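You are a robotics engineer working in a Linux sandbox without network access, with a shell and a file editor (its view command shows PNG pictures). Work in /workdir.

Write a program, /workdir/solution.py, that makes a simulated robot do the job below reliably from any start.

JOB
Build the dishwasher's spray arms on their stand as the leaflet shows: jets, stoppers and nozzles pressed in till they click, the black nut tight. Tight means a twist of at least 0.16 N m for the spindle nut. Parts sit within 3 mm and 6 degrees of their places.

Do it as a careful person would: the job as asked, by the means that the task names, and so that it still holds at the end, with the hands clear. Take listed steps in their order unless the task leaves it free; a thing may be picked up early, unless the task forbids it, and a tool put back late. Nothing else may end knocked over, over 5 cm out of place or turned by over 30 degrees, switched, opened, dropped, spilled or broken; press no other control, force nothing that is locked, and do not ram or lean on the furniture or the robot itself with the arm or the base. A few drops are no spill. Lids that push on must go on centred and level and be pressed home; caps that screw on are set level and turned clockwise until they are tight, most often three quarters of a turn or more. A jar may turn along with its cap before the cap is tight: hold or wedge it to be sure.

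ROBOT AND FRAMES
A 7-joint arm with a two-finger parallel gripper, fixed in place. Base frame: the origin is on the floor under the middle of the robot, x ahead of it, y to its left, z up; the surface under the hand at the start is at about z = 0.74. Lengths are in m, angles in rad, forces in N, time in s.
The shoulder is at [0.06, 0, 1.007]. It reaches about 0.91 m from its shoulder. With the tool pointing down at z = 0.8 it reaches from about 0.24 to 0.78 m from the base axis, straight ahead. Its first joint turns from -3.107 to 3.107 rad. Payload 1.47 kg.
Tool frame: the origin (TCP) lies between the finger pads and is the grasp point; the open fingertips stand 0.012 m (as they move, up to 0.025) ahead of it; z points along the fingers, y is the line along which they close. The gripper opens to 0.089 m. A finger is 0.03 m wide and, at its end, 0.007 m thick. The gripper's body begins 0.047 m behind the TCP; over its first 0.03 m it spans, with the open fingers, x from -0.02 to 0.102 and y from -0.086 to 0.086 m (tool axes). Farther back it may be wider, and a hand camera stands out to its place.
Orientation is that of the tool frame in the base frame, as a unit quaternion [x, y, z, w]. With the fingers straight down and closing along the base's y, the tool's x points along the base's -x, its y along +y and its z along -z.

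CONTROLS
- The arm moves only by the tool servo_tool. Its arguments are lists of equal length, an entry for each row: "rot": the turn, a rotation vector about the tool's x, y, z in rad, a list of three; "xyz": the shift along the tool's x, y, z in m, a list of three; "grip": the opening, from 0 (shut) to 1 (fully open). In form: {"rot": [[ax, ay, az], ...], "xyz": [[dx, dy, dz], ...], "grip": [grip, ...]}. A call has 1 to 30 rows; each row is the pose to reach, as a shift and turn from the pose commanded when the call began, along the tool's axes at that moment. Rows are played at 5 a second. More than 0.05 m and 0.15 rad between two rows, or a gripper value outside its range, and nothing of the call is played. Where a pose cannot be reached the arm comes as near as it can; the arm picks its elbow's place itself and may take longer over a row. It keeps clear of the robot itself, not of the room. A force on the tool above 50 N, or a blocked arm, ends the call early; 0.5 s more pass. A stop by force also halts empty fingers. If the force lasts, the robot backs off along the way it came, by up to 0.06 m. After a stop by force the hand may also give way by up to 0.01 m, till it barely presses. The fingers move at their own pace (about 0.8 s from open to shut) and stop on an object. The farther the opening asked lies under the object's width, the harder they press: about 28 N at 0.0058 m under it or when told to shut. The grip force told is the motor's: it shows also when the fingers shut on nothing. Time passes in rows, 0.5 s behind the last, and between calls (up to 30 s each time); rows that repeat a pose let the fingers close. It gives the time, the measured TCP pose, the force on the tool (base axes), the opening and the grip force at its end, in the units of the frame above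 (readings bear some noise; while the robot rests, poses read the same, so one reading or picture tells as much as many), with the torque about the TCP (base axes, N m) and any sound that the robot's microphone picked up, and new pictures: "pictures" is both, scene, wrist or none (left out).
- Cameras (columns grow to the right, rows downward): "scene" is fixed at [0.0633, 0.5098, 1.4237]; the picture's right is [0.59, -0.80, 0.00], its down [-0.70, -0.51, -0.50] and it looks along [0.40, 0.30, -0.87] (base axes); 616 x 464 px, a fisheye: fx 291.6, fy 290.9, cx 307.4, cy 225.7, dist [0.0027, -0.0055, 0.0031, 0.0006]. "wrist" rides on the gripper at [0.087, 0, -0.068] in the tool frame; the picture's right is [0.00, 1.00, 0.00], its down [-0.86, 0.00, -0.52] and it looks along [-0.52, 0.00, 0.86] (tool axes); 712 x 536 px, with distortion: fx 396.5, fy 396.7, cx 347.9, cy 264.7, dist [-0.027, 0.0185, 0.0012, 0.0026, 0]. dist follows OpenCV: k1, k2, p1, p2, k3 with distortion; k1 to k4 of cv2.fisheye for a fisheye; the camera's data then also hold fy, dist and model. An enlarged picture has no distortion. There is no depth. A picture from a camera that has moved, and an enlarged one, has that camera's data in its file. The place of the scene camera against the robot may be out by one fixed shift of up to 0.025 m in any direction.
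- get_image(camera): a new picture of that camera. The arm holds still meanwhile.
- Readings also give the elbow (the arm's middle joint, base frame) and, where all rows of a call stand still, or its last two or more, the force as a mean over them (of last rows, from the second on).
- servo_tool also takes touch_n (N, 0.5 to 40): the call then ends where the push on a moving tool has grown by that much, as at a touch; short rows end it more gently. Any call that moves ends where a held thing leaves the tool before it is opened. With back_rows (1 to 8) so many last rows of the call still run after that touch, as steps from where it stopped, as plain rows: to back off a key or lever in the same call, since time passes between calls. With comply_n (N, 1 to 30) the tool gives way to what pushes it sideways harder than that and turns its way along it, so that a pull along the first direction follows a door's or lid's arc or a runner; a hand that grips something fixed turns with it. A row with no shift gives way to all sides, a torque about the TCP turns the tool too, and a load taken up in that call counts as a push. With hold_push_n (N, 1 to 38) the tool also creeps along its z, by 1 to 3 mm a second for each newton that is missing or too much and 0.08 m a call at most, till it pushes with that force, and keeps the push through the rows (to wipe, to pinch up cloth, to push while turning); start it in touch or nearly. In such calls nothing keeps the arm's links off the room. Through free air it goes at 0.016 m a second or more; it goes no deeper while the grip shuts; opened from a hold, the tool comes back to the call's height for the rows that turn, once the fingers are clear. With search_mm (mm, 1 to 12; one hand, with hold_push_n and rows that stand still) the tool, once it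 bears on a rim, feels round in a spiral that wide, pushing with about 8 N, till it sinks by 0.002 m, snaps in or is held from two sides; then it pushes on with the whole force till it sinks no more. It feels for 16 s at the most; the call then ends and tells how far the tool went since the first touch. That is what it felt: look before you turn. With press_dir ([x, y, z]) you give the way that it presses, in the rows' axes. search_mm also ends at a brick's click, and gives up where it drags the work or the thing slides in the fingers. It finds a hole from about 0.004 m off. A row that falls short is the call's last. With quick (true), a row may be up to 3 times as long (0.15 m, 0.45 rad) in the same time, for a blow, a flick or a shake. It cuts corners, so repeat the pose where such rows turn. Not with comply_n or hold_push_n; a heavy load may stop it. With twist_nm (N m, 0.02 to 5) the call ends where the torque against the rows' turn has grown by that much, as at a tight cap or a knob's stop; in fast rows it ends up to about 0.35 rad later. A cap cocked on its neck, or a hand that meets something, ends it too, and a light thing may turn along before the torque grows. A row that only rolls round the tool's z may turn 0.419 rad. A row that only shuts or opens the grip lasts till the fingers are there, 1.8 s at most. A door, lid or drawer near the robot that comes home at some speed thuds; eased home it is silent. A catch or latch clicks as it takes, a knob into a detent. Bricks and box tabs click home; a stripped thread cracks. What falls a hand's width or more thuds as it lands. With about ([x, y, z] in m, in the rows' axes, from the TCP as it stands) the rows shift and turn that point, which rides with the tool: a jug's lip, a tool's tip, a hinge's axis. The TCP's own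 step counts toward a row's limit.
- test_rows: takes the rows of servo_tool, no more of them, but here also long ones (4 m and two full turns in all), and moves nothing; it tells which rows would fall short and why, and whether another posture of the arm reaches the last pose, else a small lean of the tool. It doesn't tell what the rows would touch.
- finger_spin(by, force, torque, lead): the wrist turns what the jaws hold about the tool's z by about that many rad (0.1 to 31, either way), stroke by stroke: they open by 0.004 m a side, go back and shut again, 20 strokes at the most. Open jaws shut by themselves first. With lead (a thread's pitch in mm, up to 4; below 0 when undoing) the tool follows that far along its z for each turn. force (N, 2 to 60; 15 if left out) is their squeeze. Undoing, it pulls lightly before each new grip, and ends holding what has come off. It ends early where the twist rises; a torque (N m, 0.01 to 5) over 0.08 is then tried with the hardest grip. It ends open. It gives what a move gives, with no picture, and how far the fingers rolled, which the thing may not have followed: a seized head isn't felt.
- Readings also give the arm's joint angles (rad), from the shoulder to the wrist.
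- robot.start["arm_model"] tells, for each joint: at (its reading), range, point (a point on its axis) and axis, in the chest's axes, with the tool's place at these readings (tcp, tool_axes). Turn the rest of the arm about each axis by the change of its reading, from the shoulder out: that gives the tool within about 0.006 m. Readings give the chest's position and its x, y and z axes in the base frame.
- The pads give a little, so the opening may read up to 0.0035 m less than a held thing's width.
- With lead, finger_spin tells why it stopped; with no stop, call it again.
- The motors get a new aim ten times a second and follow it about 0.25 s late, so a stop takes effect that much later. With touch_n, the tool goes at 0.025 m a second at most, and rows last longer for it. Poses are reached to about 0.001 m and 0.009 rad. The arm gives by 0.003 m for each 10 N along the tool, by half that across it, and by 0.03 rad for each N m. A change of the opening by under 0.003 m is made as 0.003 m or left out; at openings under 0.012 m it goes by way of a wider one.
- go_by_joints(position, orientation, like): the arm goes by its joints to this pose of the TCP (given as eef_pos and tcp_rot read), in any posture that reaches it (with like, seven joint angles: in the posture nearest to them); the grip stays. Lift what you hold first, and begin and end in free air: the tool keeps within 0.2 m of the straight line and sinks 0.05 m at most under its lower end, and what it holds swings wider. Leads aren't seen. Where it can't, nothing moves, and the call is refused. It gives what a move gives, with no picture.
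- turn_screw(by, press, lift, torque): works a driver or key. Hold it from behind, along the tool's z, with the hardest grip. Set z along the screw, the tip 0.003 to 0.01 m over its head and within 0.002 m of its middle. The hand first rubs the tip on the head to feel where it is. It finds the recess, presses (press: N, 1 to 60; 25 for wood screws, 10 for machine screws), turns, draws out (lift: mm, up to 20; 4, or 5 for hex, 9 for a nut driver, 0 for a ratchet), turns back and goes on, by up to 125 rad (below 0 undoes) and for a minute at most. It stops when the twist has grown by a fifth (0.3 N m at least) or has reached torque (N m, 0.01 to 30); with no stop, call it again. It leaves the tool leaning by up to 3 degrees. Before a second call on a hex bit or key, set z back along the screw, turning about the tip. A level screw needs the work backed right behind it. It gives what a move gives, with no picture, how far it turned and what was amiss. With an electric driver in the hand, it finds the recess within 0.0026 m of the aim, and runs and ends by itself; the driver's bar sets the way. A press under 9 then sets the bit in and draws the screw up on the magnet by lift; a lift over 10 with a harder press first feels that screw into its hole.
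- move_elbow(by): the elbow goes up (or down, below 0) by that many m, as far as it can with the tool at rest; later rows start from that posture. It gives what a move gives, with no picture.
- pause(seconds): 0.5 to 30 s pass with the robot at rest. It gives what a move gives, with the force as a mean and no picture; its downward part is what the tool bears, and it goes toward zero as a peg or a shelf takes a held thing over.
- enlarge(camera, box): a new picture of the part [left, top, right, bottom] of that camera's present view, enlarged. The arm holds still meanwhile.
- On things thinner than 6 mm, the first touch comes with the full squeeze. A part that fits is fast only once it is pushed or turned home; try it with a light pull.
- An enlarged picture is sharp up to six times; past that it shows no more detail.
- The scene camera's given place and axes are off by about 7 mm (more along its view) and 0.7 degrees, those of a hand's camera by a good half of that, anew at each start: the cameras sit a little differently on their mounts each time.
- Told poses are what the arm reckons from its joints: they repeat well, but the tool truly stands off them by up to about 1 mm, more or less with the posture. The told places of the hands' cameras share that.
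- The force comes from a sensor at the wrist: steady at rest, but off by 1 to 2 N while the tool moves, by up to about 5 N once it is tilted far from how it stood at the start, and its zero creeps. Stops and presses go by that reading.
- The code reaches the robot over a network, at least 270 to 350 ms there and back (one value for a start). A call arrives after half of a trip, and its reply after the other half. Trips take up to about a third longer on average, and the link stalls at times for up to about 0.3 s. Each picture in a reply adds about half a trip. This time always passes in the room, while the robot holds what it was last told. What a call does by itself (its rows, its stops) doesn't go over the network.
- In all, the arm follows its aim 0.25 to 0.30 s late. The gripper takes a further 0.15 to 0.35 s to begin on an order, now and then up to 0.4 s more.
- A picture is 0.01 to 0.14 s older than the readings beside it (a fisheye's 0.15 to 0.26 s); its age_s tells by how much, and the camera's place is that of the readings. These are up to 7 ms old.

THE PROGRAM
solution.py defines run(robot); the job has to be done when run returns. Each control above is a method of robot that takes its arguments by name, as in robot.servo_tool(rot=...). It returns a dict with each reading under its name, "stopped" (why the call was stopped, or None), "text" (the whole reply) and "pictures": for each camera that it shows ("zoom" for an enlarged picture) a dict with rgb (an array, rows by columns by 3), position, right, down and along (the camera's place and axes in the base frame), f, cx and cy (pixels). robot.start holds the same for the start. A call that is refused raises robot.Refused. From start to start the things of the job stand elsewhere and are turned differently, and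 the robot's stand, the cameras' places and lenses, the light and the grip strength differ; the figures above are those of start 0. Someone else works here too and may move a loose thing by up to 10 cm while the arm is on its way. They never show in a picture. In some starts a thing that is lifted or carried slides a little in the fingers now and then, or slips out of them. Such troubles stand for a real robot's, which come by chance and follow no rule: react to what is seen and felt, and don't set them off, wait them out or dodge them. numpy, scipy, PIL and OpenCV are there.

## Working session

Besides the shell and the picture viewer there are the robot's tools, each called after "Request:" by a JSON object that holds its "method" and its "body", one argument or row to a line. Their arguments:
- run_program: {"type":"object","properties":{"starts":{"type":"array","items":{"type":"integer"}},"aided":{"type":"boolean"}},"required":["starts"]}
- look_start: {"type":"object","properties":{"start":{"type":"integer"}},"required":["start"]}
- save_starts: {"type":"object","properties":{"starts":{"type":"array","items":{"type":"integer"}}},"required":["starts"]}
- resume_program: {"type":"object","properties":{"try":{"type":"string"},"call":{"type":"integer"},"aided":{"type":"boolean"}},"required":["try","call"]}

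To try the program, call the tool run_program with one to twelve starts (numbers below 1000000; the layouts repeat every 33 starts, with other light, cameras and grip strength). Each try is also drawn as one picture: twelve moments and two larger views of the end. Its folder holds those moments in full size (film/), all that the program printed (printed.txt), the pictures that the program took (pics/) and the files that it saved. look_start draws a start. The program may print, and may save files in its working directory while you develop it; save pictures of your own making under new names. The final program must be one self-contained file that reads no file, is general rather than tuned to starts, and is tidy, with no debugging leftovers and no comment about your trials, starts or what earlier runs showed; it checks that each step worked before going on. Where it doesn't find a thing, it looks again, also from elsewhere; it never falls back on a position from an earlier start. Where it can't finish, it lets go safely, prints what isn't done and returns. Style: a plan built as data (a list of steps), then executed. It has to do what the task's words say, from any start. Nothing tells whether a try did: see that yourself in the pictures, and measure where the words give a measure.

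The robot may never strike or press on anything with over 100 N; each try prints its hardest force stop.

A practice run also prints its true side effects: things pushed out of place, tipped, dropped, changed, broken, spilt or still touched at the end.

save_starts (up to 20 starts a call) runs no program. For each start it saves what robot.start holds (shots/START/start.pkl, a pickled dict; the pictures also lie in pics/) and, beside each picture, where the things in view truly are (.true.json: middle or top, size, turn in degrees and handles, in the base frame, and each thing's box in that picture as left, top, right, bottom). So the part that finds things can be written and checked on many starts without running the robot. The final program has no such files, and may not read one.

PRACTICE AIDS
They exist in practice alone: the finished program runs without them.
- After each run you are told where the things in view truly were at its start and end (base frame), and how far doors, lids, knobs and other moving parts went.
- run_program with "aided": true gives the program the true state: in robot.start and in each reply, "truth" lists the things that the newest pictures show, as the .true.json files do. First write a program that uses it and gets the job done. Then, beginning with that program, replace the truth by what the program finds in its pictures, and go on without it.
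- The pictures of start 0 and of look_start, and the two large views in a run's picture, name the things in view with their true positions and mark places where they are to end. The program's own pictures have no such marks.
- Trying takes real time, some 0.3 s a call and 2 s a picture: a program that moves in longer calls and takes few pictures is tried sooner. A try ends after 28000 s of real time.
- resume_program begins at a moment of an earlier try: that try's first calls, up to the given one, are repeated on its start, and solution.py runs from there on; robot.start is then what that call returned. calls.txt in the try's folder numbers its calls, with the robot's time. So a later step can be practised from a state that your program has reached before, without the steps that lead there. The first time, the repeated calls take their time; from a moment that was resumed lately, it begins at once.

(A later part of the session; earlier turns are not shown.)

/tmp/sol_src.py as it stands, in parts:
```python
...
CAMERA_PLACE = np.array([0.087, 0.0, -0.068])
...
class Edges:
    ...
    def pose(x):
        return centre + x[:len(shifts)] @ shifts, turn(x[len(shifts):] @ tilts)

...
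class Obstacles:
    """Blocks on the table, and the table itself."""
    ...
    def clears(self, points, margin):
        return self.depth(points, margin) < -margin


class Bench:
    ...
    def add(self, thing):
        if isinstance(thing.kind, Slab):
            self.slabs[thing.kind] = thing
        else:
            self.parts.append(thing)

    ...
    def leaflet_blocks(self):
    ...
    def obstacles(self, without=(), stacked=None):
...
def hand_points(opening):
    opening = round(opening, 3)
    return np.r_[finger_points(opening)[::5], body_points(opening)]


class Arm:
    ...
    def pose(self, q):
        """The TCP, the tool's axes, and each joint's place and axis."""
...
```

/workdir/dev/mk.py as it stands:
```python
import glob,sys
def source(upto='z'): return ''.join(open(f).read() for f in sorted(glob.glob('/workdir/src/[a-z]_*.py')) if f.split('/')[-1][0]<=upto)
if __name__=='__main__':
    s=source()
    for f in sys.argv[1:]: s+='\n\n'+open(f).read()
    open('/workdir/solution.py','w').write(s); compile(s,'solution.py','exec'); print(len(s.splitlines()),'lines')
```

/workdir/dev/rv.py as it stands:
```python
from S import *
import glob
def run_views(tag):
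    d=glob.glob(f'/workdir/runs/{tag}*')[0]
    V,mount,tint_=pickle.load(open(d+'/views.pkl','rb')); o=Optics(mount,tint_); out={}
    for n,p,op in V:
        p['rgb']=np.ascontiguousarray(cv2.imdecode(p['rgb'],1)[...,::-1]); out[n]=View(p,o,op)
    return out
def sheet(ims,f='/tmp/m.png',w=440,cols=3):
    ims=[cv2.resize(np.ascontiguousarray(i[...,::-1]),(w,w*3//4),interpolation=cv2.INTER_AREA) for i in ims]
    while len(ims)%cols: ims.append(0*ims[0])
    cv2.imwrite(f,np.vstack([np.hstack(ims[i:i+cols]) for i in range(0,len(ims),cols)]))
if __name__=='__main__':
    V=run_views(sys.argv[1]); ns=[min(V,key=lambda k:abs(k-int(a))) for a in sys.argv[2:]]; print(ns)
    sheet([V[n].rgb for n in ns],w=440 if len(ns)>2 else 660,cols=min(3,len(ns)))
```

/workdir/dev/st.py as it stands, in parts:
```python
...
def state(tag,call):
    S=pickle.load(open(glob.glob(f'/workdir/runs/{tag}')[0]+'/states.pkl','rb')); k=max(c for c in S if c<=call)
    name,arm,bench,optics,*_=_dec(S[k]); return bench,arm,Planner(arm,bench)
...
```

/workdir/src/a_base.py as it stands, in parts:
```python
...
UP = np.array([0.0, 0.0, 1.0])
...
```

```bash
cd /workdir; cat src/f_grips.py; cat dev/log.py
```

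```text
# ---------------------------------------------------------------------------------------------
# Choosing grips and poses
# ---------------------------------------------------------------------------------------------

HOVER = 0.06
SHOULDER_GAP = 0.003            # how much of a peg's head stays below the pads
ARM_GRIP_OFFSET = {WASH_ARM: 0.04, RINSE_ARM: 0.035}
ALLOWANCES = ((0.005, 0.002, 0.003), (0.003, 0.0015, 0.003), (0.002, 0.0005, 0.0018))   # play, margin, bite
TIP_OVER = 0.57                 # a part is tipped over by going from this lean to the opposite one


@dataclass
class Reach:
    """A pose of the tool, and the posture from which it is approached."""
    place: np.ndarray
    axes: np.ndarray
    posture: np.ndarray


@dataclass
class Hold:
    """A way to take a part: `point` on it is to lie `shift` along the pads from their middle."""
    heading: float
    width: float
    point: np.ndarray
    shift: float = 0.0
    lean: float = 0.0
    roll: float = 0.0
    ready: bool = False         # whether the part can be fitted straight from this hold
    easy: bool = True


@dataclass
class Grip(Reach):
    hold: Hold
    opening: float


@dataclass
class Landing(Reach):
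    outcome: Thing              # how the part will lie


def bite(point, opening):
    """How deep a point in the tool's frame lies within the pads' outline."""
    x = abs(point[0]) - (PAD_HALF_WIDTH - PAD_CORNER)
    z = point[2] - (fingertip(opening) - PAD_CORNER)
    return PAD_CORNER - np.hypot(max(x, 0), max(z, 0)) - min(max(x, z), 0)


def is_toppled(part):
    """Pegs are gripped lying and the other parts standing."""
    return isinstance(part.kind, Round) and part.lying != bool(part.kind.stem)


def surface(thing):
    """Points on a thing, for keeping it clear while it is carried."""
    kind = thing.kind
    if isinstance(kind, Round):
        return np.concatenate(shells(kind, thing.centre, thing.axis))[::2]
    local = grid(span(-kind.length / 2, kind.length / 2, 0.015), [-kind.width / 2, kind.width / 2],
                 [-kind.height / 2])
    return thing.centre + local @ np.array([thing.axis, thing.across, UP])


class Planner:
    """Finds poses that the arm can reach without touching anything."""

    def __init__(self, arm, bench):
        self.arm, self.bench = arm, bench

    def outward(self, place):
        return bearing(place - self.arm.shoulder)

    def headings(self, place, step=0.35):
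        """All headings, those that leave the wrist least twisted first."""
        twists = sorted(np.arange(-8 * 0.35, 8.1 * 0.35, step), key=abs)
        return [self.outward(place) + twist for twist in twists]

    def reaches(self, place, axes, opening, obstacles, approach=HOVER * UP):
        """The ways to bring the hand to a pose from `place + approach`."""
        if obstacles.clears(place + body_points(round(opening, 3)) @ axes.T, 0.004):
            for q in self.arm.postures(place, axes):
                before = self.arm.follows(q, place + approach, axes)
                if before is not None and self.arm.links_clear(q, obstacles):
                    yield Reach(place, axes, before)

    def viewpoints(self, target, height, twists=(0.0, 0.5, -0.5)):
        """Poses from which the camera looks down on a place, from as nearly above as can be."""
        obstacles, heading = self.bench.obstacles(), self.outward(target)
        distance = apart(target, self.arm.shoulder)
        for back, up, twist in product((0.0, 0.05, 0.1, 0.16, 0.24), (0.0, 0.05), twists):
            camera = at_height(target, height + up) + (max(distance - back, 0.34) - distance) * level(heading)
            lean = CAMERA_DOWN + 0.7 * np.arctan2(back, height)
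            axes = tool_axes(heading + twist, lean)
            place = camera - axes @ CAMERA_PLACE
            if obstacles.clears(place + hand_points(FULL_OPENING) @ axes.T, 0.025):
                yield from self.reaches(place, axes, FULL_OPENING, obstacles, 0 * UP)

    def holds(self, part):
        """The ways to take a part, the best first."""
        kind, direction = part.kind, bearing(part.axis)
        if isinstance(kind, Slab):
            for roll, extra, side in product((0.0, 0.08, -0.08, 0.16, -0.16), (0.0, 0.008, 0.016), (0, np.pi)):
                yield Hold(direction + side, kind.width, part.centre, -ARM_GRIP_OFFSET[kind] - extra,
                           roll=roll, ready=True)
            return
        if part.lying:
            plain = [Hold(direction + side, 2 * kind.radius, part.centre + 0.002 * part.axis) for side in (0, np.pi)]
        else:
            plain = [Hold(heading, 2 * kind.radius, part.centre + 0.2 * kind.length * UP)
                     for heading in self.headings(part.centre)]
        awkward = plain
        if part.lying and kind.stem:
            edge = part.centre + (kind.stem_length + SHOULDER_GAP - kind.length / 2) * part.axis
            for roll in (0.0, 0.08, -0.08):
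                yield Hold(direction, 2 * kind.radius, edge, -PAD_HALF_WIDTH, -kind.grip_lean, roll, True)
            awkward = [replace(h, point=part.centre + d * part.axis) for d in (0.007, -0.007) for h in plain]
            plain += [Hold(direction + side, kind.length, part.centre) for side in (np.pi / 2, -np.pi / 2)]
            awkward += plain
        elif is_toppled(part):
            for lean, shift, hold in product((-TIP_OVER, TIP_OVER), (0.0, 0.003, -0.003), plain):
                yield replace(hold, lean=lean, shift=shift)
        else:
            yield from (replace(hold, ready=True) for hold in plain)
        leans = (0.3, -0.3, 0.55, -0.55, 0.8, 0.95)
        poses = [(0.0, 0.0), (0.0, 0.009), (0.0, -0.009)] + [(lean, -0.01 * np.sign(lean)) for lean in leans]
        corners_only = list(product((0.0, *leans), (0.012, -0.012)))
        tiers = [(plain, poses, (0.0, 0.3, -0.3), (0.0,)),
                 (awkward, poses + corners_only, (0.0, 0.3, -0.3, 0.6, -0.6), (0.0, 0.16, -0.16))]
        for easy, (holds, poses, skews, rolls) in zip((True, False), tiers):
            for skew, roll, (lean, shift), hold in product(skews if part.lying else (0.0,), rolls, poses, holds):
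                yield Hold(hold.heading + skew, hold.width + 0.012 * abs(skew), hold.point, shift, lean, roll,
                           easy=easy)

    def grip(self, part, hold, obstacles, play, margin, least_bite):
        """The grip that gives a hold, with the fingers as low as they can go, or None."""
        axes, opening = tool_axes(hold.heading, hold.lean, hold.roll), round(hold.width + 2 * play, 3)
        place = hold.point - axes @ [hold.shift, 0.0, fingertip(opening) - PAD_CORNER]
        lift = obstacles.depth(place + finger_points(opening) @ axes.T, margin)
        place = place + (lift + (0.003 if part.kind is NUT else 0.001)) * UP
        local = axes.T @ (hold.point - place)
        place = place + local[1] * axes[:, 1] * [1, 1, 0]
        if hold.ready:
            firm = fingertip(opening) - local[2] > (0.0027 if part.lying or part.kind is RING else 0.006)
        else:
            firm = bite(local, opening) > least_bite
        reach = next(self.reaches(place, axes, opening, obstacles), None) if firm else None
        return reach and Grip(**vars(reach), hold=hold, opening=opening)

    def grips(self, part, stacked=None, ready=False, easy=False):
        """The grips on a part, the best first, now or once `stacked` parts are on the spindle."""
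        obstacles = self.bench.obstacles([part], stacked)
        for (is_ready, is_easy), holds in groupby(self.holds(part), lambda hold: (hold.ready, hold.easy)):
            if is_ready < ready or is_easy < easy:
                return
            for allowance, hold in product(ALLOWANCES, holds):
                grip = self.grip(part, hold, obstacles, *allowance)
                if grip is not None:
                    yield grip

    def has_grip(self, part, stacked=None, ready=False, easy=False):
        return next(self.grips(part, stacked, ready, easy), None) is not None

    def free_spots(self, near, without=()):
        """Places on the table that are easy to reach and stay clear of the work, the nearest first."""
        bench = self.bench
        spots = at_height(self.arm.shoulder, 0.0) + grid(span(-0.66, 0.66, 0.02), span(-0.66, 0.66, 0.02), [0.0])
        radius = np.hypot(*(spots - self.arm.shoulder)[:, :2].T)
        spots = spots[(radius > 0.32) & (radius < 0.66) & (bench.chart.patch.read(bench.chart.table, spots) > 0)]
        room = bench.obstacles(without, len(STACK)).distances(spots).min(1)
        cost = np.hypot(*(spots - near)[:, :2].T) - 8 * np.minimum(room, 0.06)
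        return (spots[i] for i in np.argsort(cost) if room[i] > 0.028 and bench.on_table(spots[i], 0.05))

    def landings(self, part, grip):
        """Poses in which to put a held part down so that it can be gripped for fitting."""
        kind, obstacles = part.kind, self.bench.obstacles()
        tipped = abs(grip.hold.lean) == TIP_OVER
        lean = -grip.hold.lean if tipped else grip.hold.lean
        held = (surface(part) - grip.place) @ grip.axes
        centre, axis = grip.axes.T @ (part.centre - grip.place), grip.axes.T @ part.axis
        for spot in islice(self.free_spots(part.centre), 60):
            for heading in self.headings(spot, 0.7):
                axes = tool_axes(heading, lean, grip.hold.roll)
                fingers = finger_points(grip.opening) @ axes.T
                place = at_height(spot - axes @ centre, -min((held @ axes.T)[:, 2].min(), fingers[:, 2].min() - 0.0008))
                pointing = axes @ axis
                pointing = level(bearing(pointing)) if abs(pointing[2]) < 0.7 else UP
                outcomes = [resting(kind, spot, side * pointing, 0.0) for side in ((1, -1) if tipped else (1,))]
                if not obstacles.clears(place + fingers + 0.004 * UP, 0.003):
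                    continue
                reach = next(self.reaches(place, axes, grip.opening, obstacles), None)
                if reach is not None and all(self.has_grip(p, len(STACK), not is_toppled(p)) for p in outcomes):
                    yield Landing(**vars(reach), outcome=outcomes[0])

    def from_above(self, point, headings, opening=0.0):
        """Poses with the fingertips straight down at a point."""
        obstacles = self.bench.obstacles()
        for heading in sorted(headings, key=lambda heading: abs(wrap(heading - self.outward(point)))):
            yield from self.reaches(point + fingertip(opening) * UP, tool_axes(heading), opening, obstacles)

    def lowest_over_spindle(self, kind):
        """How low the TCP may go with a part on the spindle, which passes between the fingers."""
        return 0.0 if isinstance(kind, Slab) else SPINDLE_TOP - 0.038

    def spindle_poses(self, kind, foot, seat):
        """Poses that hold a part on its seat; `foot` is the foot of its bore in the tool's frame."""
        bench = self.bench
        headings = self.headings(bench.stand.centre)
        if isinstance(kind, Slab):
            along = bearing(bench.stand.axis if kind is WASH_ARM else bench.stand.across)
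            headings = sorted((along, along + np.pi), key=lambda heading: abs(wrap(heading - headings[0])))
        for heading in headings:
            axes = tool_axes(heading)
            place = at_height(bench.stand.centre, seat) - axes @ foot
            hover = place + (SPINDLE_TOP + 0.025 - seat) * UP
            place[2] = max(place[2], self.lowest_over_spindle(kind))
            yield from self.reaches(place, axes, 0.05, bench.obstacles(), hover - place)

    def peg_poses(self, arm_kind, distance, tip, lean, peg):
        """Poses that hold a peg upright and home in a hole; `tip` is its tip in the tool's frame."""
        bench, found = self.bench, []
        hole, obstacles = bench.hole(arm_kind, distance), bench.obstacles()
        opening = round(2 * peg.radius + 0.006, 3)
        square = bearing(bench.arm_on_stand(arm_kind).across)
        for side, skew in product((0, np.pi), span(-1.1, 1.1, 0.1)):
            heading = square + side + skew
            axes = tool_axes(heading, lean)
            place = hole - peg.stem_length * UP - axes @ tip
            give = (0.012 if arm_kind is RINSE_ARM else 0.002) * UP
            if (obstacles.depth(place + finger_points(opening) @ axes.T, 0.002) > 0.003
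                    or not obstacles.clears(place - give + body_points(opening) @ axes.T, 0.003)):
                continue
            for reach in self.reaches(place, axes, opening, obstacles, peg_approach(axes)):
                spare = np.min(np.abs(self.arm.limits - reach.posture[:, None]))
                found.append((abs(skew) + 0.5 * abs(reach.posture[2]) - 5 * min(spare, 0.25), reach))
        return [reach for _, reach in sorted(found, key=lambda entry: entry[0])]


def peg_approach(axes):
    """From here the hole shows beyond the fingertips."""
    return 0.04 * UP - 0.085 * level(bearing(axes[:, 2]))
import pickle, time, traceback, zlib, collections
np.set_printoptions(precision=4, suppress=True, linewidth=200)
_F=open('log.txt','w'); _N=[0]; _V=[]; _T0=time.time(); _TM=collections.Counter(); _ST={}
G=globals()
def L(*a): print(_N[0],*a,file=_F,flush=True)
def mm(v): return np.round(1000*np.asarray(v),1)
_KINDS={k.name:k for k in SMALL_KINDS+(PLATE,JET_BOARD,WASH_ARM,RINSE_ARM,NOZZLE_BOARD,LEAFLET)}
def _enc(o):
    if isinstance(o,(Round,Slab)): return ('@k',o.name)
    if isinstance(o,Chart): return ('@c',o.patch.centre,o.patch.half,o.patch.cell,zlib.compress(o.table.tobytes()))
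    if isinstance(o,(Thing,Bench,Arm,Optics)): return ('@o',type(o).__name__,{k:_enc(v) for k,v in vars(o).items()})
    if isinstance(o,dict): return {_enc(k):_enc(v) for k,v in o.items()}
    if isinstance(o,(list,tuple,set)): return type(o)(_enc(v) for v in o)
    return o.copy() if isinstance(o,np.ndarray) else o
def _dec(o):
    if isinstance(o,tuple) and o and isinstance(o[0],str) and o[0][0]=='@':
        if o[0]=='@k': return _KINDS[o[1]]
        if o[0]=='@c':
            c=Chart.__new__(Chart); c.patch=Patch(o[1],(o[2]+.5)*o[3],o[3]); c.table=np.frombuffer(zlib.decompress(o[4]),np.uint8).reshape(2*o[2]+1,-1).copy(); return c
        r=G[o[1]].__new__(G[o[1]]); vars(r).update({k:_dec(v) for k,v in o[2].items()}); return r
    if isinstance(o,dict): return {_dec(k):_dec(v) for k,v in o.items()}
    if isinstance(o,(list,tuple,set)): return type(o)(_dec(v) for v in o)
    return o
class _R:
    def __init__(s,r): s._r=r; s.start=r.start; s.Refused=r.Refused; s.last=r.start
    def __getattr__(s,n):
        f=getattr(s._r,n)
        def g(**k):
            _N[0]+=1; t=time.time()
            try: r=f(**k)
            except s.Refused as e: _N[0]-=1; L('REFUSED',n,str(e)[:100],np.round(s.last['joint angles'],2),np.round(k.get('like',0),2)); raise
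            _TM[n]+=time.time()-t
            if 'joint angles' in r: s.last=r
            if r.get('heard') or (r.get('stopped') and 'as much as' not in r['stopped']): L('  ',n,r.get('heard'),(r.get('stopped') or '')[:70])
            if n=='finger_spin': L('  spin',r.get('fingers rolled'),mm(r['eef_pos']))
            return r
        return g
def _wrap(o,n,post):
    f=o[n] if isinstance(o,dict) else getattr(o,n)
    def g(*a,**k):
        r=f(*a,**k); post(r,*a,**k); return r
    if isinstance(o,dict): o[n]=g
    else: setattr(o,n,g)
def _pic(r,h,*a):
    r.n=_N[0]; p=dict(r.picture); p['rgb']=cv2.imencode('.jpg',p['rgb'][...,::-1],[1,96])[1]; _V.append((_N[0],p,r.opening))
_wrap(Hand,'picture',_pic); _wrap(Hand,'zoom',_pic)
def _mv(r,h,*a,**k):
    if k.get('rest') or k.get('touch_n') or k.get('opening')==0: L('    mv',mm(h.place),'d',mm(h.place-h.aim),'F',h.push.round(1),'T',h.torque,'o',mm(h.opening),'touch'*r)
_wrap(Hand,'move',_mv)
_wrap(G,'find_rim',lambda r,v,near,rad,*a:L('  rim',mm(rad),mm(near),None if r is None else mm(r-near)))
_wrap(G,'measure_rinse_arm',lambda r,v,arm,*a:L('  rinse',None if r is None else round(wrap(bearing(r)-bearing(_B.bench.stand.across)),3)))
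_wrap(G,'measure_held',lambda r,v,c,ax,rad:L('  held',mm(rad[0]),mm(c),None if r is None else '%s %s'%(mm(r[0]-c),(r[1]-ax).round(3))))
_wrap(Fetcher,'hover_over',lambda g,s,p:L(' grip',p.kind.name,mm(p.centre),p.axis.round(2),'ready',g.hold.ready,'lean',g.hold.lean,'roll',g.hold.roll,'shift',g.hold.shift,'op',g.opening,'easy'*g.hold.easy,'w',mm(g.hold.width)))
_wrap(Fetcher,'put_down',lambda p,s:L(' put',p.kind.name,mm(p.centre)))
_wrap(Fetcher,'measure_stand',lambda p,s:L(' stand',mm(s.bench.stand.centre),np.degrees(bearing(s.bench.stand.axis)),'mount',s.hand.optics.mount))
_wrap(Bench,'read_survey',lambda r,b,v:L(' survey',[k.name for k in b.slabs],b.leaflet is not None,len(b.clutter),{k.name:len(b.loose(k)) for k in SMALL_KINDS}))
_refit=Fetcher.refit
def _rf(s,p,ax):
    c,a=p.centre,p.axis; fp=G['fit_part']; sc=[]
    def w(*x): r=fp(*x); sc.append(round(float(r[1]),2)); return r
    G['fit_part']=w
    try: _refit(s,p,ax)
    finally: G['fit_part']=fp; L('  refit',p.kind.name,mm(c),mm(p.centre-c),round(wrap(bearing(p.axis)-bearing(a)),2),sc)
Fetcher.refit=_rf
_attempt=attempt
def attempt(b,step,*a,**k):
    G['_B']=b; L('STEP',step.name,'%.0fs'%(time.time()-_T0))
    _ST[_N[0]]=_enc((step.name,b.arm,b.bench,b.hand.optics,b.hand.asked,{k:v for k,v in b.hand.lens.items() if k!='rgb'},b.hand.lens['rgb'].shape))
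    pickle.dump(_ST,open('states.pkl','wb'))
    return _attempt(b,step,*a,**k)
def restore(robot,tag,call):
    import glob
    name,arm,bench,optics,asked,lens,shape=_dec(pickle.load(open(glob.glob(f'/workdir/runs/{tag}*')[0]+'/states.pkl','rb'))[call])
    return assemble(robot,arm,bench,optics,asked,dict(lens,rgb=np.zeros(shape,np.uint8)),call),name
def assemble(robot,arm,bench,optics,asked,lens,call):
    _N[0]=call; robot.start=dict(robot.start,pictures={'wrist':lens}); b=Builder.__new__(Builder); b.arm,b.bench=arm,bench; b.hand=h=Hand(robot,arm); h.optics=optics; h.asked=asked
    h.read(robot.start); h.aim=h.place; b.planner=Planner(arm,bench); b.tried=[]; G['_B']=b
    return b
_mi=Mishap.__init__
def _m(s,*a): _mi(s,*a); L('MISHAP',*a)
Mishap.__init__=_m
_run=run
def run(robot):
    try: _run(_R(robot))
    except Exception: traceback.print_exc(); traceback.print_exc(file=_F)
    L('END %.0fs'%(time.time()-_T0),'cpu %.0f'%time.process_time(),{k:round(v) for k,v in _TM.items()}); o=_B.hand.optics
    pickle.dump((_V,o.mount,o.table_tint),open('views.pkl','wb'))
_wrap(Builder,'peg_depth',lambda r,*a:L('  depth',mm(r)))
_wrap(Builder,'feel_nut',lambda r,*a:L('  nutrise',mm(r)))
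_wrap(Builder,'press_home',lambda r,*a:L('  TOPPRESS'))
_wrap(Builder,'lower',lambda r,*a:L('  lower',mm(r)))
```

```bash
cd /workdir; cat src/d_bench.py; grep -h REFUSED runs/037_start69/log.txt | cut -c1-220 | awk '!s[$1]++' | head -20
```

```text
# ---------------------------------------------------------------------------------------------
# What is known of the bench
# ---------------------------------------------------------------------------------------------

LEAFLET_SLOPE = 2.2
STACK = ((RING, BOSS_TOP), (WASH_ARM, WASH_SEAT), (SPACER, SPACER_SEAT), (RINSE_ARM, RINSE_SEAT),
         (RING, RING_SEAT), (NUT, NUT_SEAT))
STACKED_BEFORE = {JET: 2, STOPPER: 2, SPACER: 2, RING: 4, NUT: 5, NOZZLE: 6}


def block(centre, top, radius=0.0, axis=(1.0, 0.0), half_length=0.0, half_width=0.0, floor=0.0):
    """An upright obstacle: a rectangle grown by `radius`, from `floor` up to `top`."""
    return (centre[0], centre[1], axis[0], axis[1], half_length, half_width, radius, top, floor)


def blocks_of(thing):
    kind = thing.kind
    if isinstance(kind, Slab):
        floor, top = thing.centre[2] - kind.height / 2, thing.centre[2] + kind.height / 2
        return [block(thing.centre, top, 0.0, thing.axis, kind.length / 2, kind.width / 2, floor),
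                block(thing.centre, top, kind.hub, floor=floor)]
    if not thing.lying:
        return [block(thing.centre, thing.centre[2] + kind.length / 2, kind.radius)]
    head = thing.centre + thing.axis * kind.stem_length / 2
    return [block(head, head[2] + kind.radius, 0.0, thing.axis,
                  (kind.length - kind.stem_length) / 2, kind.radius),
            block(thing.centre, head[2] + kind.stem, 0.0, thing.axis, kind.length / 2, kind.stem)]


def block_shape(row, margin=0.002):
    """The corners of a block."""
    x, y, c, s, half_length, half_width, radius, top, floor = row
    rim = grid([-half_length, half_length], [-half_width, half_width], [floor, top])
    rim = rim @ np.array([[c, s, 0], [-s, c, 0], UP]) + [x, y, 0]
    return (rim[:, None] + (radius + margin) * circle(UP, 8)).reshape(-1, 3)


class Obstacles:
    """Blocks on the table, and the table itself."""

    def __init__(self, blocks):
        self.rows = np.array(blocks, float).reshape(-1, 9)
        self.extent = np.hypot(self.rows[:, 4], self.rows[:, 5]) + self.rows[:, 6]

    def distances(self, points, chosen=slice(None)):
        x, y, c, s, half_length, half_width, radius = self.rows[chosen, :7].T
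        dx, dy = points[:, :1] - x, points[:, 1:2] - y
        return np.hypot(np.maximum(np.abs(dx * c + dy * s) - half_length, 0),
                        np.maximum(np.abs(dy * c - dx * s) - half_width, 0)) - radius

    def depth(self, points, margin):
        """How far the points would have to rise to be clear of all that is within the margin."""
        lowest, middle = points[:, 2].min(), points.mean(0)
        reach = np.hypot(*(points - middle)[:, :2].T).max() + margin
        near = np.hypot(*(self.rows[:, :2] - middle[:2]).T) < reach + self.extent
        near &= self.rows[:, 7] > lowest - margin - 0.03
        if not near.any():
            return -lowest
        tops = np.where(self.distances(points, near) < margin, self.rows[near, 7], 0.0)
        return np.max(tops.max(1) - points[:, 2])

    def clears(self, points, margin):
        return self.depth(points, margin) < -margin


class Bench:
    """The stand with what is built on it, and the things that lie about."""

    def __init__(self, shoulder):
        self.shoulder = shoulder
        self.chart = self.stand = self.leaflet = self.rinse_axis = None
        self.slabs, self.parts, self.clutter = {}, [], []
        self.stacked = 0            # how many entries of STACK are on the spindle
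        self.pegs = {}              # for (arm, distance along it): whether the peg in that hole has clicked

    def loose(self, kind):
        return [thing for thing in [*self.slabs.values(), *self.parts] if thing.kind is kind]

    def add(self, thing):
        if isinstance(thing.kind, Slab):
            self.slabs[thing.kind] = thing
        else:
            self.parts.append(thing)

    def remove(self, thing):
        self.slabs.pop(thing.kind, None)
        self.parts = [part for part in self.parts if part is not thing]

    def arm_on_stand(self, kind):
        if kind is WASH_ARM:
            return Thing(kind, at_height(self.stand.centre, WASH_SEAT + kind.height / 2), self.stand.axis)
        axis = self.stand.across if self.rinse_axis is None else self.rinse_axis
        return Thing(kind, at_height(self.stand.centre, RINSE_SEAT + kind.height / 2), axis)

    def hole(self, kind, distance):
        arm = self.arm_on_stand(kind)
        return arm.centre + distance * arm.axis + kind.height / 2 * UP

    def stand_blocks(self):
        """The spindle and the cradles."""
        stand = self.stand
        return [block(stand.centre, BOSS_TOP, 0.025), block(stand.centre, SPINDLE_TOP, 0.006),
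                *(block(stand.centre + side * 0.15 * stand.axis, 0.052, 0.0, stand.axis, 0.009, 0.026)
                  for side in (-1, 1))]

    def built_blocks(self, stacked=None):
        """What is built, or what will be once `stacked` parts are on the spindle, with their pegs."""
        blocks = []
        for kind, seat in STACK[:self.stacked if stacked is None else stacked]:
            if isinstance(kind, Round):
                blocks.append(block(self.stand.centre, seat + kind.length, kind.radius, floor=seat))
                continue
            blocks += blocks_of(self.arm_on_stand(kind))
            peg = JET if kind is WASH_ARM else NOZZLE
            for distance in (side * d for d in kind.holes for side in (-1, 1)):
                if stacked is not None or (kind, distance) in self.pegs:
                    hole = self.hole(kind, distance)
                    blocks.append(block(hole, hole[2] + peg.length - peg.stem_length, peg.radius, floor=hole[2]))
        return blocks

    def leaflet_blocks(self):
        if self.leaflet is None:
            return []
        back = self.leaflet.across
        foot = self.leaflet.centre - back * LEAFLET.width / 2
        return [block(foot + back * (depth + 0.22) / 2, min(LEAFLET.height, (depth + 0.012) * LEAFLET_SLOPE),
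                      0.0, self.leaflet.axis, LEAFLET.length / 2 + 0.005, (0.22 - depth) / 2)
                for depth in span(0.0, 0.12, 0.012)]

    def obstacles(self, without=(), stacked=None):
        blocks = self.leaflet_blocks() + self.clutter
        if self.stand is not None:
            blocks += blocks_of(self.stand) + self.stand_blocks() + self.built_blocks(stacked)
        for thing in [*self.slabs.values(), *self.parts]:
            if thing not in without:
                blocks += blocks_of(thing)
        return Obstacles(blocks)

    def support(self, place):
        """The height of what a small part would lie on there."""
        return max([0.0] + [s.kind.height for s in [self.stand, *self.slabs.values()] if covers(s, place)])

    def on_table(self, place, margin=0.0):
        ring = place + margin * circle(UP, 8)
        return bool(np.all(self.chart.patch.read(self.chart.table.astype(np.float32), ring) > 0.5))

    def leaflet_shape(self):
        if self.leaflet is None:
            return []
        side, depth = grid(span(-0.22, 0.22, 0.04), span(0.0, 0.2, 0.02)).T
        height = np.minimum(depth * LEAFLET_SLOPE, LEAFLET.height)
        foot = at_height(self.leaflet.centre - self.leaflet.across * LEAFLET.width / 2, 0.0)
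        local = np.r_[np.c_[side, depth, height], np.c_[side, depth, 0 * height]]
        return [foot + local @ np.array([self.leaflet.axis, self.leaflet.across, UP])]

    def lookalikes(self, kind):
        """Shapes of the things that may hide this kind of part or be taken for it."""
        blocks = self.stand_blocks() + self.built_blocks()
        if kind.colour in HUES:
            return self.leaflet_shape() + [np.maximum(block_shape(row, 0.003), [-9, -9, 0.024]) for row in blocks]
        for slab in [self.stand, *self.slabs.values()]:
            if slab.kind.hub or (slab.kind is PLATE) == (kind is NUT):
                blocks += blocks_of(slab)
        return self.leaflet_shape() + [block_shape(row) for row in blocks]

    def read_survey(self, views):
        """Finds all that is on the table anew."""
        self.chart = chart = Chart(views, self.stand.centre, 0.8, [block_shape(row) for row in self.built_blocks()])
        chart.erase(corners(self.stand, 0.002))
        self.slabs, self.parts, self.leaflet, self.clutter = {}, [], None, []
        for kind in (JET_BOARD, WASH_ARM, RINSE_ARM, NOZZLE_BOARD, LEAFLET):
            if kind not in dict(STACK[:self.stacked]):
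                slab, score = chart.locate(kind)
                if score > (0.45 if kind is LEAFLET else 0.6):
                    self.slabs[kind] = slab
                    chart.erase(corners(slab, 0.002))
        self.leaflet = self.slabs.pop(LEAFLET, None)
        for view in views:
            self.note_parts(view, 0.45)
        self.clutter = self.unknown_blocks(views)

    def unknown_blocks(self, views):
        """Whatever else stands on the table counts as tall."""
        chart = Chart(views, self.stand.centre, 0.8, self.lookalikes(JET))
        rest = ((chart.signs > 0) & ~chart.bare).astype(np.uint8)
        for row in self.obstacles().rows:
            chart.patch.fill(rest, block_shape(row, 0.015), 0)
        rest = cv2.morphologyEx(rest, cv2.MORPH_OPEN, disc(6))
        blocks = []
        for outline in cv2.findContours(rest, cv2.RETR_EXTERNAL, cv2.CHAIN_APPROX_SIMPLE)[0]:
            (i, j), size, angle = cv2.minAreaRect(outline)
            centre = chart.patch.centre[:2] + (np.array([i, j]) - chart.patch.half) * chart.patch.cell
            blocks.append(block(centre, 0.2, 0.01, level(np.radians(angle)),
                                *np.multiply(size, chart.patch.cell / 2)))
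        return blocks

    def note_parts(self, view, half):
        """Brings the list of small parts up to date with a wide view."""
        overlay = Overlay(view, at_height(view.place, 0.01), half, 0.0015)
        table = self.chart.patch.read(self.chart.table, overlay.points.reshape(-1, 3))
        table = table.reshape(overlay.points.shape[:2])
        seen = []
        for kind in SMALL_KINDS:
            hidden = self.lookalikes(kind)

            def identify(near):
                for known in self.parts:
                    if (known.kind is kind and known not in seen and apart(known.centre, near) < 0.011
                            and known.seen_from < 0.9 * np.linalg.norm(view.place - near)):
                        return known
                part, score = fit_part(view, kind, near, self.support(near), hidden)
                alone = not any(apart(part.centre, p.centre) < 0.011 for p in seen)
                return part if score > 0.62 and alone and self.on_table(part.centre) else None

            for part in spot_parts(overlay, kind, hidden, table, identify):
                seen.append(part)
        self.parts = seen + [p for p in self.parts if apart(p.centre, view.place) > 0.06
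                             and not any(apart(p.centre, s.centre) < 0.014 for s in seen)]

    def slab_moved(self, view):
        chart = Chart([view], view.place, 0.3)
        return any(chart.shows_gone(slab) for slab in self.slabs.values())
128 REFUSED go_by_joints it found no way there; nothing moved [ 1.51  0.11  0.18  2.41 -0.74  1.06  2.64] [ 2.    0.2   0.    2.49 -1.55  1.42  2.68]
129 REFUSED go_by_joints it found no way there; nothing moved [ 1.61  0.1   0.26  2.44 -1.11  1.3   2.6 ] [ 2.    0.37 -0.    2.44 -1.57  1.42  2.81]
130 REFUSED go_by_joints it found no way there; nothing moved [ 1.6  -0.04  0.27  2.43 -1.05  1.35  2.47] [ 2.    0.37 -0.    2.44 -1.57  1.42  2.81]
148 REFUSED go_by_joints it found no way there; nothing moved [ 1.97  0.37  0.04  2.35 -1.47  1.48  2.71] [ 1.98 -0.08  0.04  2.36 -1.42  1.52  2.27]
195 REFUSED go_by_joints it found no way there; nothing moved [ 1.58  0.26  0.04  1.83 -0.7   1.44  2.52] [ 2.03  0.37 -0.    2.43 -1.65  1.4   2.8 ]
196 REFUSED go_by_joints it found no way there; nothing moved [ 1.73  0.22  0.11  2.12 -1.17  1.48  2.57] [ 2.03  0.37 -0.    2.43 -1.65  1.4   2.8 ]
197 REFUSED go_by_joints it found no way there; nothing moved [ 1.72  0.13  0.12  2.09 -1.15  1.53  2.46] [ 2.03  0.37 -0.    2.43 -1.65  1.4   2.8 ]
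198 REFUSED go_by_joints it found no way there; nothing moved [ 1.78  0.18  0.17  2.2  -1.34  1.52  2.5 ] [ 2.04  0.44 -0.    2.32 -1.53  1.44  2.75]
199 REFUSED go_by_joints it found no way there; nothing moved [ 1.76  0.09  0.19  2.17 -1.32  1.54  2.39] [ 2.04  0.44 -0.    2.32 -1.53  1.44  2.75]
200 REFUSED go_by_joints it found no way there; nothing moved [ 1.77  0.08  0.21  2.35 -1.52  1.46  2.49] [ 2.    0.31 -0.    2.54 -1.77  1.36  2.85]
201 REFUSED go_by_joints it found no way there; nothing moved [ 1.76 -0.03  0.22  2.34 -1.5   1.44  2.37] [ 2.    0.31 -0.    2.54 -1.77  1.36  2.85]
202 REFUSED go_by_joints it found no way there; nothing moved [ 1.74 -0.12  0.22  2.3  -1.48  1.44  2.24] [ 2.05  0.51  0.    2.2  -1.43  1.48  2.7 ]
268 REFUSED go_by_joints it found no way there; nothing moved [ 1.79  0.21  0.04  2.27 -0.77  1.12  2.04] [ 2.04  0.22 -0.    2.45 -1.71  1.35  2.68]
269 REFUSED go_by_joints it found no way there; nothing moved [ 1.89  0.16  0.06  2.35 -1.2   1.29  2.3 ] [ 2.04  0.38 -0.    2.41 -1.73  1.37  2.8 ]
270 REFUSED go_by_joints it found no way there; nothing moved [ 1.88  0.05  0.07  2.34 -1.16  1.34  2.18] [ 2.04  0.38 -0.    2.41 -1.73  1.37  2.8 ]
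271 REFUSED go_by_joints it found no way there; nothing moved [ 1.87 -0.05  0.09  2.31 -1.12  1.39  2.06] [ 2.06  0.45 -0.    2.3  -1.6   1.41  2.75]
272 REFUSED go_by_joints it found no way there; nothing moved [ 1.87  0.01  0.12  2.41 -1.46  1.37  2.33] [ 2.01  0.32 -0.    2.52 -1.86  1.33  2.85]
273 REFUSED go_by_joints it found no way there; nothing moved [ 1.86 -0.09  0.13  2.39 -1.43  1.38  2.19] [ 2.01  0.32 -0.    2.52 -1.86  1.33  2.85]
292 REFUSED go_by_joints it found no way there; nothing moved [ 1.36  0.32  0.65  2.54 -1.93  1.49  2.76] [ 1.33 -0.08  0.65  2.58 -1.78  1.2   2.53]
365 REFUSED go_by_joints it found no way there; nothing moved [ 1.99  0.32 -0.05  2.31 -1.35  1.17  1.39] [ 2.04  0.39  0.    2.39 -1.82  1.33  2.79]
```

```bash
cd /workdir; for d in runs/036_* runs/037_*; do echo $d $(grep -c REFUSED $d/log.txt); done; grep -h REFUSED runs/037_start77/log.txt | cut -c1-220 | head -24; cat dev/st.py
```

```text
runs/036_start0 0
runs/036_start10 1
runs/036_start13 0
runs/036_start18 0
runs/036_start2 14
runs/036_start25 2
runs/036_start29 0
runs/036_start7 0
runs/037_start67 0
runs/037_start69 49
runs/037_start70 0
runs/037_start72 0
runs/037_start76 0
runs/037_start77 60
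runs/037_start80 0
runs/037_start82 1
runs/037_start87 0
runs/037_start90 0
runs/037_start93 0
runs/037_start95 0
360 REFUSED go_by_joints it found no way there; nothing moved [0.82 1.11 0.01 0.42 0.02 1.75 0.18] [ 1.21  0.75  0.    1.41 -0.87  1.56  1.49]
360 REFUSED go_by_joints it found no way there; nothing moved [0.82 1.11 0.01 0.42 0.02 1.75 0.18] [ 1.22  0.68  0.01  1.39 -0.87  1.62  1.42]
360 REFUSED go_by_joints it found no way there; nothing moved [0.82 1.11 0.01 0.42 0.02 1.75 0.18] [ 1.21  0.66  0.01  1.44 -0.86  1.54  1.43]
360 REFUSED go_by_joints it found no way there; nothing moved [0.82 1.11 0.01 0.42 0.02 1.75 0.18] [ 1.22  0.63  0.    1.34 -0.87  1.69  1.35]
360 REFUSED go_by_joints it found no way there; nothing moved [0.82 1.11 0.01 0.42 0.02 1.75 0.18] [ 1.22  0.78  0.01  1.36 -0.81  1.57  1.46]
360 REFUSED go_by_joints it found no way there; nothing moved [0.82 1.11 0.01 0.42 0.02 1.75 0.18] [ 1.23  0.71  0.01  1.34 -0.81  1.64  1.4 ]
360 REFUSED go_by_joints it found no way there; nothing moved [0.82 1.11 0.01 0.42 0.02 1.75 0.18] [ 1.22  0.7   0.01  1.38 -0.8   1.57  1.41]
360 REFUSED go_by_joints it found no way there; nothing moved [0.82 1.11 0.01 0.42 0.02 1.75 0.18] [ 1.23  0.67  0.    1.28 -0.82  1.72  1.33]
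360 REFUSED go_by_joints it found no way there; nothing moved [0.82 1.11 0.01 0.42 0.02 1.75 0.18] [ 1.19  0.72  0.01  1.47 -0.95  1.54  1.52]
360 REFUSED go_by_joints it found no way there; nothing moved [0.82 1.11 0.01 0.42 0.02 1.75 0.18] [ 1.2   0.65  0.01  1.45 -0.94  1.59  1.45]
360 REFUSED go_by_joints it found no way there; nothing moved [0.82 1.11 0.01 0.42 0.02 1.75 0.18] [ 1.19  0.63  0.    1.49 -0.93  1.51  1.45]
360 REFUSED go_by_joints it found no way there; nothing moved [0.82 1.11 0.01 0.42 0.02 1.75 0.18] [ 1.2   0.59  0.    1.4  -0.94  1.66  1.37]
360 REFUSED go_by_joints it found no way there; nothing moved [0.82 1.11 0.01 0.42 0.02 1.75 0.18] [ 0.89  0.64  0.31  1.49 -0.95  1.56  1.44]
360 REFUSED go_by_joints it found no way there; nothing moved [0.82 1.11 0.01 0.42 0.02 1.75 0.18] [ 0.91  0.61  0.31  1.41 -0.96  1.75  1.34]
360 REFUSED go_by_joints it found no way there; nothing moved [0.82 1.11 0.01 0.42 0.02 1.75 0.18] [ 0.88  0.55  0.31  1.5  -0.91  1.49  1.38]
360 REFUSED go_by_joints it found no way there; nothing moved [0.82 1.11 0.01 0.42 0.02 1.75 0.18] [ 0.93  0.56  0.31  1.28 -0.97  1.87  1.2 ]
360 REFUSED go_by_joints it found no way there; nothing moved [0.82 1.11 0.01 0.42 0.02 1.75 0.18] [ 1.23  0.75  0.01  1.27 -0.76  1.67  1.38]
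360 REFUSED go_by_joints it found no way there; nothing moved [0.82 1.11 0.01 0.42 0.02 1.75 0.18] [ 1.23  0.74  0.01  1.32 -0.75  1.6   1.39]
360 REFUSED go_by_joints it found no way there; nothing moved [0.82 1.11 0.01 0.42 0.02 1.75 0.18] [ 1.24  0.71  0.    1.21 -0.76  1.75  1.31]
360 REFUSED go_by_joints it found no way there; nothing moved [0.82 1.11 0.01 0.42 0.02 1.75 0.18] [ 1.23  0.68  0.01  1.33 -0.74  1.6   1.33]
389 REFUSED go_by_joints it found no way there; nothing moved [ 0.82  1.1   0.    0.43 -0.01  1.74 -0.01] [ 1.21  0.75  0.    1.41 -0.89  1.55  1.39]
389 REFUSED go_by_joints it found no way there; nothing moved [ 0.82  1.1   0.    0.43 -0.01  1.74 -0.01] [ 1.22  0.68  0.    1.4  -0.88  1.61  1.33]
389 REFUSED go_by_joints it found no way there; nothing moved [ 0.82  1.1   0.    0.43 -0.01  1.74 -0.01] [ 1.21  0.66  0.    1.44 -0.88  1.54  1.34]
389 REFUSED go_by_joints it found no way there; nothing moved [ 0.82  1.1   0.    0.43 -0.01  1.74 -0.01] [ 1.22  0.63  0.    1.34 -0.89  1.68  1.25]
from rv import *
import zlib
G=vars(sol_src); src=open('/workdir/dev/log.py').read()
exec(src[src.index('_KINDS='):src.index('class _R')])
def state(tag,call):
    S=pickle.load(open(glob.glob(f'/workdir/runs/{tag}')[0]+'/states.pkl','rb')); k=max(c for c in S if c<=call)
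    name,arm,bench,optics,*_=_dec(S[k]); return bench,arm,Planner(arm,bench)
def gs(g): h=g.hold; return 'hd %.2f w %.0f sh %.0f lean %.2f roll %.2f easy %d op %.0f z %.1f'%(wrap(h.heading),1000*h.width,1000*h.shift,h.lean,h.roll,h.easy,1000*g.opening,1000*g.place[2])
```

```bash
cd /workdir/dev; export OMP_NUM_THREADS=1; python3 mk.py log.py; cat > t2.py <<'E'
from st import *
import re
np.set_printoptions(precision=3,suppress=True,linewidth=200)
def info(b,arm,q,op=0.02):
    tcp,tool,joints,_=arm.pose(q); pts=tcp+hand_points(op)@tool.T
    ob=b.obstacles(); lf=Obstacles(b.leaflet_blocks())
    def clr(o,p):
        for m in np.arange(0.002,0.15,0.002):
            if not o.clears(p,m): return m-0.002
        return 0.15
    line=np.r_[np.linspace(joints[3],joints[5],8)]
    body=np.r_[np.linspace(arm.shoulder-0.3*UP,arm.shoulder,15),np.linspace(arm.shoulder,joints[3],15)]
    return 'tcp %s z %s cam %s elbow %s wrist %s clr %.3f leaf %.3f body %.3f fore %.3f'%(tcp,tool[:,2].round(2),tcp+tool@CAMERA_PLACE,joints[3],joints[5],clr(ob,pts),clr(lf,pts),np.linalg.norm(pts[:,None]-body,axis=2).min(),np.linalg.norm(pts[:,None]-line,axis=2).min())
for tag in ('037_start69','037_start77','036_start2'):
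    seen=set()
    for l in open(f'/workdir/runs/{tag}/log.txt'):
        if 'REFUSED' in l:
            n=int(l.split()[0])
            if n//40 in seen: continue
            seen.add(n//40)
            a,c=[np.array(x.split(),float) for x in re.findall(r'\[(.*?)\]',l)]
            b,arm,pl=state(tag,n)
            print(tag,n,'\n  ',info(b,arm,a),'\n  ',info(b,arm,c))
            if len(seen)>3: break
E
python3 t2.py
```

```text
2212 lines
037_start69 128 
   tcp [0.134 0.36  0.089] z [ 0.6  -0.17 -0.78] cam [0.155 0.341 0.195] elbow [0.056 0.084 0.552] wrist [0.02  0.344 0.32 ] clr 0.044 leaf 0.060 body 0.307 fore 0.017 
   tcp [0.116 0.436 0.166] z [ 0.88  0.45 -0.14] cam [0.067 0.412 0.262] elbow [0.014 0.1   0.544] wrist [-0.077  0.299  0.269] clr 0.088 leaf 0.122 body 0.305 fore 0.019
037_start69 195 
   tcp [0.188 0.473 0.223] z [ 0.64 -0.23 -0.73] cam [0.192 0.443 0.329] elbow [0.057 0.126 0.537] wrist [0.039 0.461 0.434] clr 0.070 leaf 0.150 body 0.362 fore 0.013 
   tcp [0.089 0.459 0.12 ] z [ 0.82  0.55 -0.13] cam [0.042 0.428 0.216] elbow [-0.009  0.139  0.521] wrist [-0.092  0.307  0.224] clr 0.054 leaf 0.074 body 0.313 fore 0.023
037_start69 200 
   tcp [0.111 0.476 0.257] z [ 0.9   0.43 -0.13] cam [0.063 0.447 0.352] elbow [0.034 0.071 0.555] wrist [-0.081  0.329  0.347] clr 0.114 leaf 0.150 body 0.335 fore 0.013 
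   tcp [0.098 0.448 0.116] z [ 0.77  0.62 -0.14] cam [0.055 0.413 0.212] elbow [0.002 0.127 0.53 ] wrist [-0.07   0.284  0.224] clr 0.058 leaf 0.072 body 0.289 fore 0.023
037_start69 268 
   tcp [0.087 0.406 0.097] z [ 0.66 -0.08 -0.75] cam [0.105 0.439 0.2  ] elbow [0.033 0.109 0.542] wrist [-0.038  0.371  0.32 ] clr 0.050 leaf 0.066 body 0.346 fore 0.030 
   tcp [0.065 0.48  0.171] z [ 0.76  0.63 -0.13] cam [0.023 0.444 0.267] elbow [0.008 0.103 0.541] wrist [-0.094  0.303  0.271] clr 0.082 leaf 0.126 body 0.312 fore 0.019
037_start77 360 
   tcp [0.508 0.493 0.187] z [-0.11 -0.08 -0.99] cam [0.584 0.551 0.242] elbow [0.254 0.209 0.35 ] wrist [0.485 0.458 0.442] clr 0.072 leaf 0.072 body 0.338 fore 0.026 
   tcp [0.427 0.442 0.144] z [ 0.59 -0.6  -0.54] cam [0.454 0.503 0.232] elbow [0.144 0.223 0.446] wrist [0.26 0.53 0.32] clr 0.040 leaf 0.112 body 0.369 fore 0.036
037_start77 475 
   tcp [0.508 0.493 0.187] z [-0.09 -0.1  -0.99] cam [0.572 0.564 0.243] elbow [0.252 0.212 0.348] wrist [0.48  0.463 0.442] clr 0.074 leaf 0.074 body 0.341 fore 0.026 
   tcp [0.525 0.387 0.23 ] z [-0.46  0.69 -0.56] cam [0.589 0.403 0.319] elbow [0.253 0.073 0.481] wrist [0.571 0.197 0.399] clr 0.076 leaf 0.150 body 0.370 fore 0.033
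036_start2 290 
   tcp [0.148 0.463 0.191] z [ 0.91  0.06 -0.42] cam [0.1   0.535 0.26 ] elbow [0.029 0.116 0.539] wrist [-0.049  0.398  0.345] clr 0.088 leaf 0.150 body 0.357 fore 0.035 
   tcp [0.122 0.433 0.218] z [ 0.92  0.37 -0.14] cam [0.071 0.413 0.314] elbow [0.027 0.071 0.554] wrist [-0.08   0.306  0.316] clr 0.126 leaf 0.150 body 0.318 fore 0.013
036_start2 371 
   tcp [0.126 0.391 0.112] z [ 0.69 -0.21 -0.69] cam [0.123 0.476 0.181] elbow [0.038 0.116 0.54 ] wrist [-0.018  0.388  0.326] clr 0.062 leaf 0.078 body 0.347 fore 0.034 
   tcp [0.096 0.453 0.119] z [ 0.87  0.47 -0.14] cam [0.048 0.427 0.214] elbow [-0.012  0.145  0.516] wrist [-0.098  0.319  0.223] clr 0.056 leaf 0.074 body 0.322 fore 0.022
036_start2 687 
   tcp [0.201 0.25  0.085] z [-0.36  0.72 -0.59] cam [0.204 0.247 0.196] elbow [ 0.054 -0.01   0.564] wrist [0.24  0.089 0.283] clr 0.002 leaf 0.058 body 0.187 fore 0.016 
   tcp [0.322 0.13  0.088] z [ 0.25  0.57 -0.79] cam [0.314 0.161 0.194] elbow [-0.029 -0.032  0.549] wrist [0.212 0.044 0.306] clr 0.058 leaf 0.058 body 0.162 fore 0.017
```

```bash
cd /workdir; ls runs/037_start69 runs/037_start69/film | head -40; grep -n -B12 -m1 "^360 REFUSED" runs/037_start77/log.txt | cut -c1-200; grep -A8 "^360 MISHAP" runs/037_start77/log.txt | cut -c1-200 | head -12; sed -n 355,363p runs/037_start77/calls.txt | cut -c1-200
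```

```text
runs/037_start69:
calls.txt
film
film.png
log.txt
pics
printed.txt
solution.py
states.pkl
views.pkl

runs/037_start69/film:
00_0s.png
01_52s.png
02_88s.png
03_141s.png
04_218s.png
05_341s.png
06_470s.png
07_648s.png
08_800s.png
09_991s.png
10_1170s.png
11_1386s.png
165-329   refit stopper [489.3 268.2   8.2] [ 0.1 -0.4  0. ] -0.0 [0.97]
166-333   refit stopper [489.4 267.8   8.2] [0.2 0.8 0. ] 0.01 [0.96]
167-334  grip stopper [489.6 268.5   8.2] [-0.68  0.73  0.  ] ready False lean 0.0 roll 0.0 shift 0.0 op 0.034 easy w 24.0
168-335     mv [489.6 268.4  26.1] d [-0.  -0.1 -0.1] F [ 0.   0.3 -0.2] T [-0.07 -0.02  0.  ] o 33.6 
169-336     mv [489.6 268.5  26.3] d [-0.  -0.   0.1] F [0.1 0.2 0.1] T [-0.06 -0.01  0.  ] o 24.1 
170-345     mv [499.9 480.1  26.1] d [0.  0.  0.3] F [-0.3  0.3  0.9] T [-0.05  0.06  0.01] o 24.1 touch
171-348  put stopper [499.8 480.    8.2]
172-352   refit stopper [497.8 482.8   8.2] [-0.1 -0.3  0. ] -0.0 [0.96]
173-355   refit stopper [497.7 482.5   8.2] [-0.8 -0.5  0. ] -0.03 [0.95]
174-356  grip stopper [496.9 482.    8.2] [0.8 0.6 0. ] ready True lean -0.14 roll 0.0 shift -0.015 op 0.027 easy w 17.0
175-357     mv [510.  491.8  27.7] d [-0.3 -0.2 -0.1] F [0.1 0.  0.6] T [0.02 0.01 0.  ] o 27.3 
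176-358     mv [510.  491.9  28. ] d [-0.3 -0.1  0.2] F [0.2 0.1 0.6] T [0.01 0.02 0.  ] o 16.8 
177:360 REFUSED go_by_joints it found no way there; nothing moved [0.82 1.11 0.01 0.42 0.02 1.75 0.18] [ 1.21  0.75  0.    1.41 -0.87  1.56  1.49]
360 MISHAP there is no way to the hole
364     mv [510.9 492.5  27.7] d [0.  0.  0.1] F [-0.1  0.2  0.2] T [-0.01  0.02  0.01] o 16.8 touch
367  put stopper [499.8 480.    8.2]
378  survey ['jet board', 'rinse arm', 'nozzle board'] True 0 {'jet': 0, 'stopper': 2, 'nozzle': 4, 'spacer': 1, 'bearing ring': 1, 'spindle nut': 1}
381   refit stopper [503.9 477.6   8.2] [ 0.  -0.8  0. ] 0.03 [0.96]
384   refit stopper [503.9 476.8   8.2] [-0.5 -0.7  0. ] -0.01 [0.94]
385  grip stopper [503.5 476.1   8.2] [0.67 0.74 0.  ] ready True lean -0.14 roll 0.0 shift -0.015 op 0.027 easy w 17.0
386     mv [515.3 489.4  27.9] d [0.7 0.8 0.1] F [0.4 0.5 0. ] T [-0.06  0.03  0.  ] o 27.3 
387     mv [515.2 489.3  27.8] d [ 0.6  0.7 -0. ] F [ 0.3  0.3 -0.3] T [-0.05  0.04  0.  ] o 16.8 
355 620.7 s enlarge
356 622.0 s servo_tool
357 625.3 s servo_tool
358 627.0 s servo_tool
359 629.0 s servo_tool
360 630.8 s go_by_joints
361 641.4 s servo_tool
362 643.1 s go_by_joints
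363 644.4 s servo_tool
```

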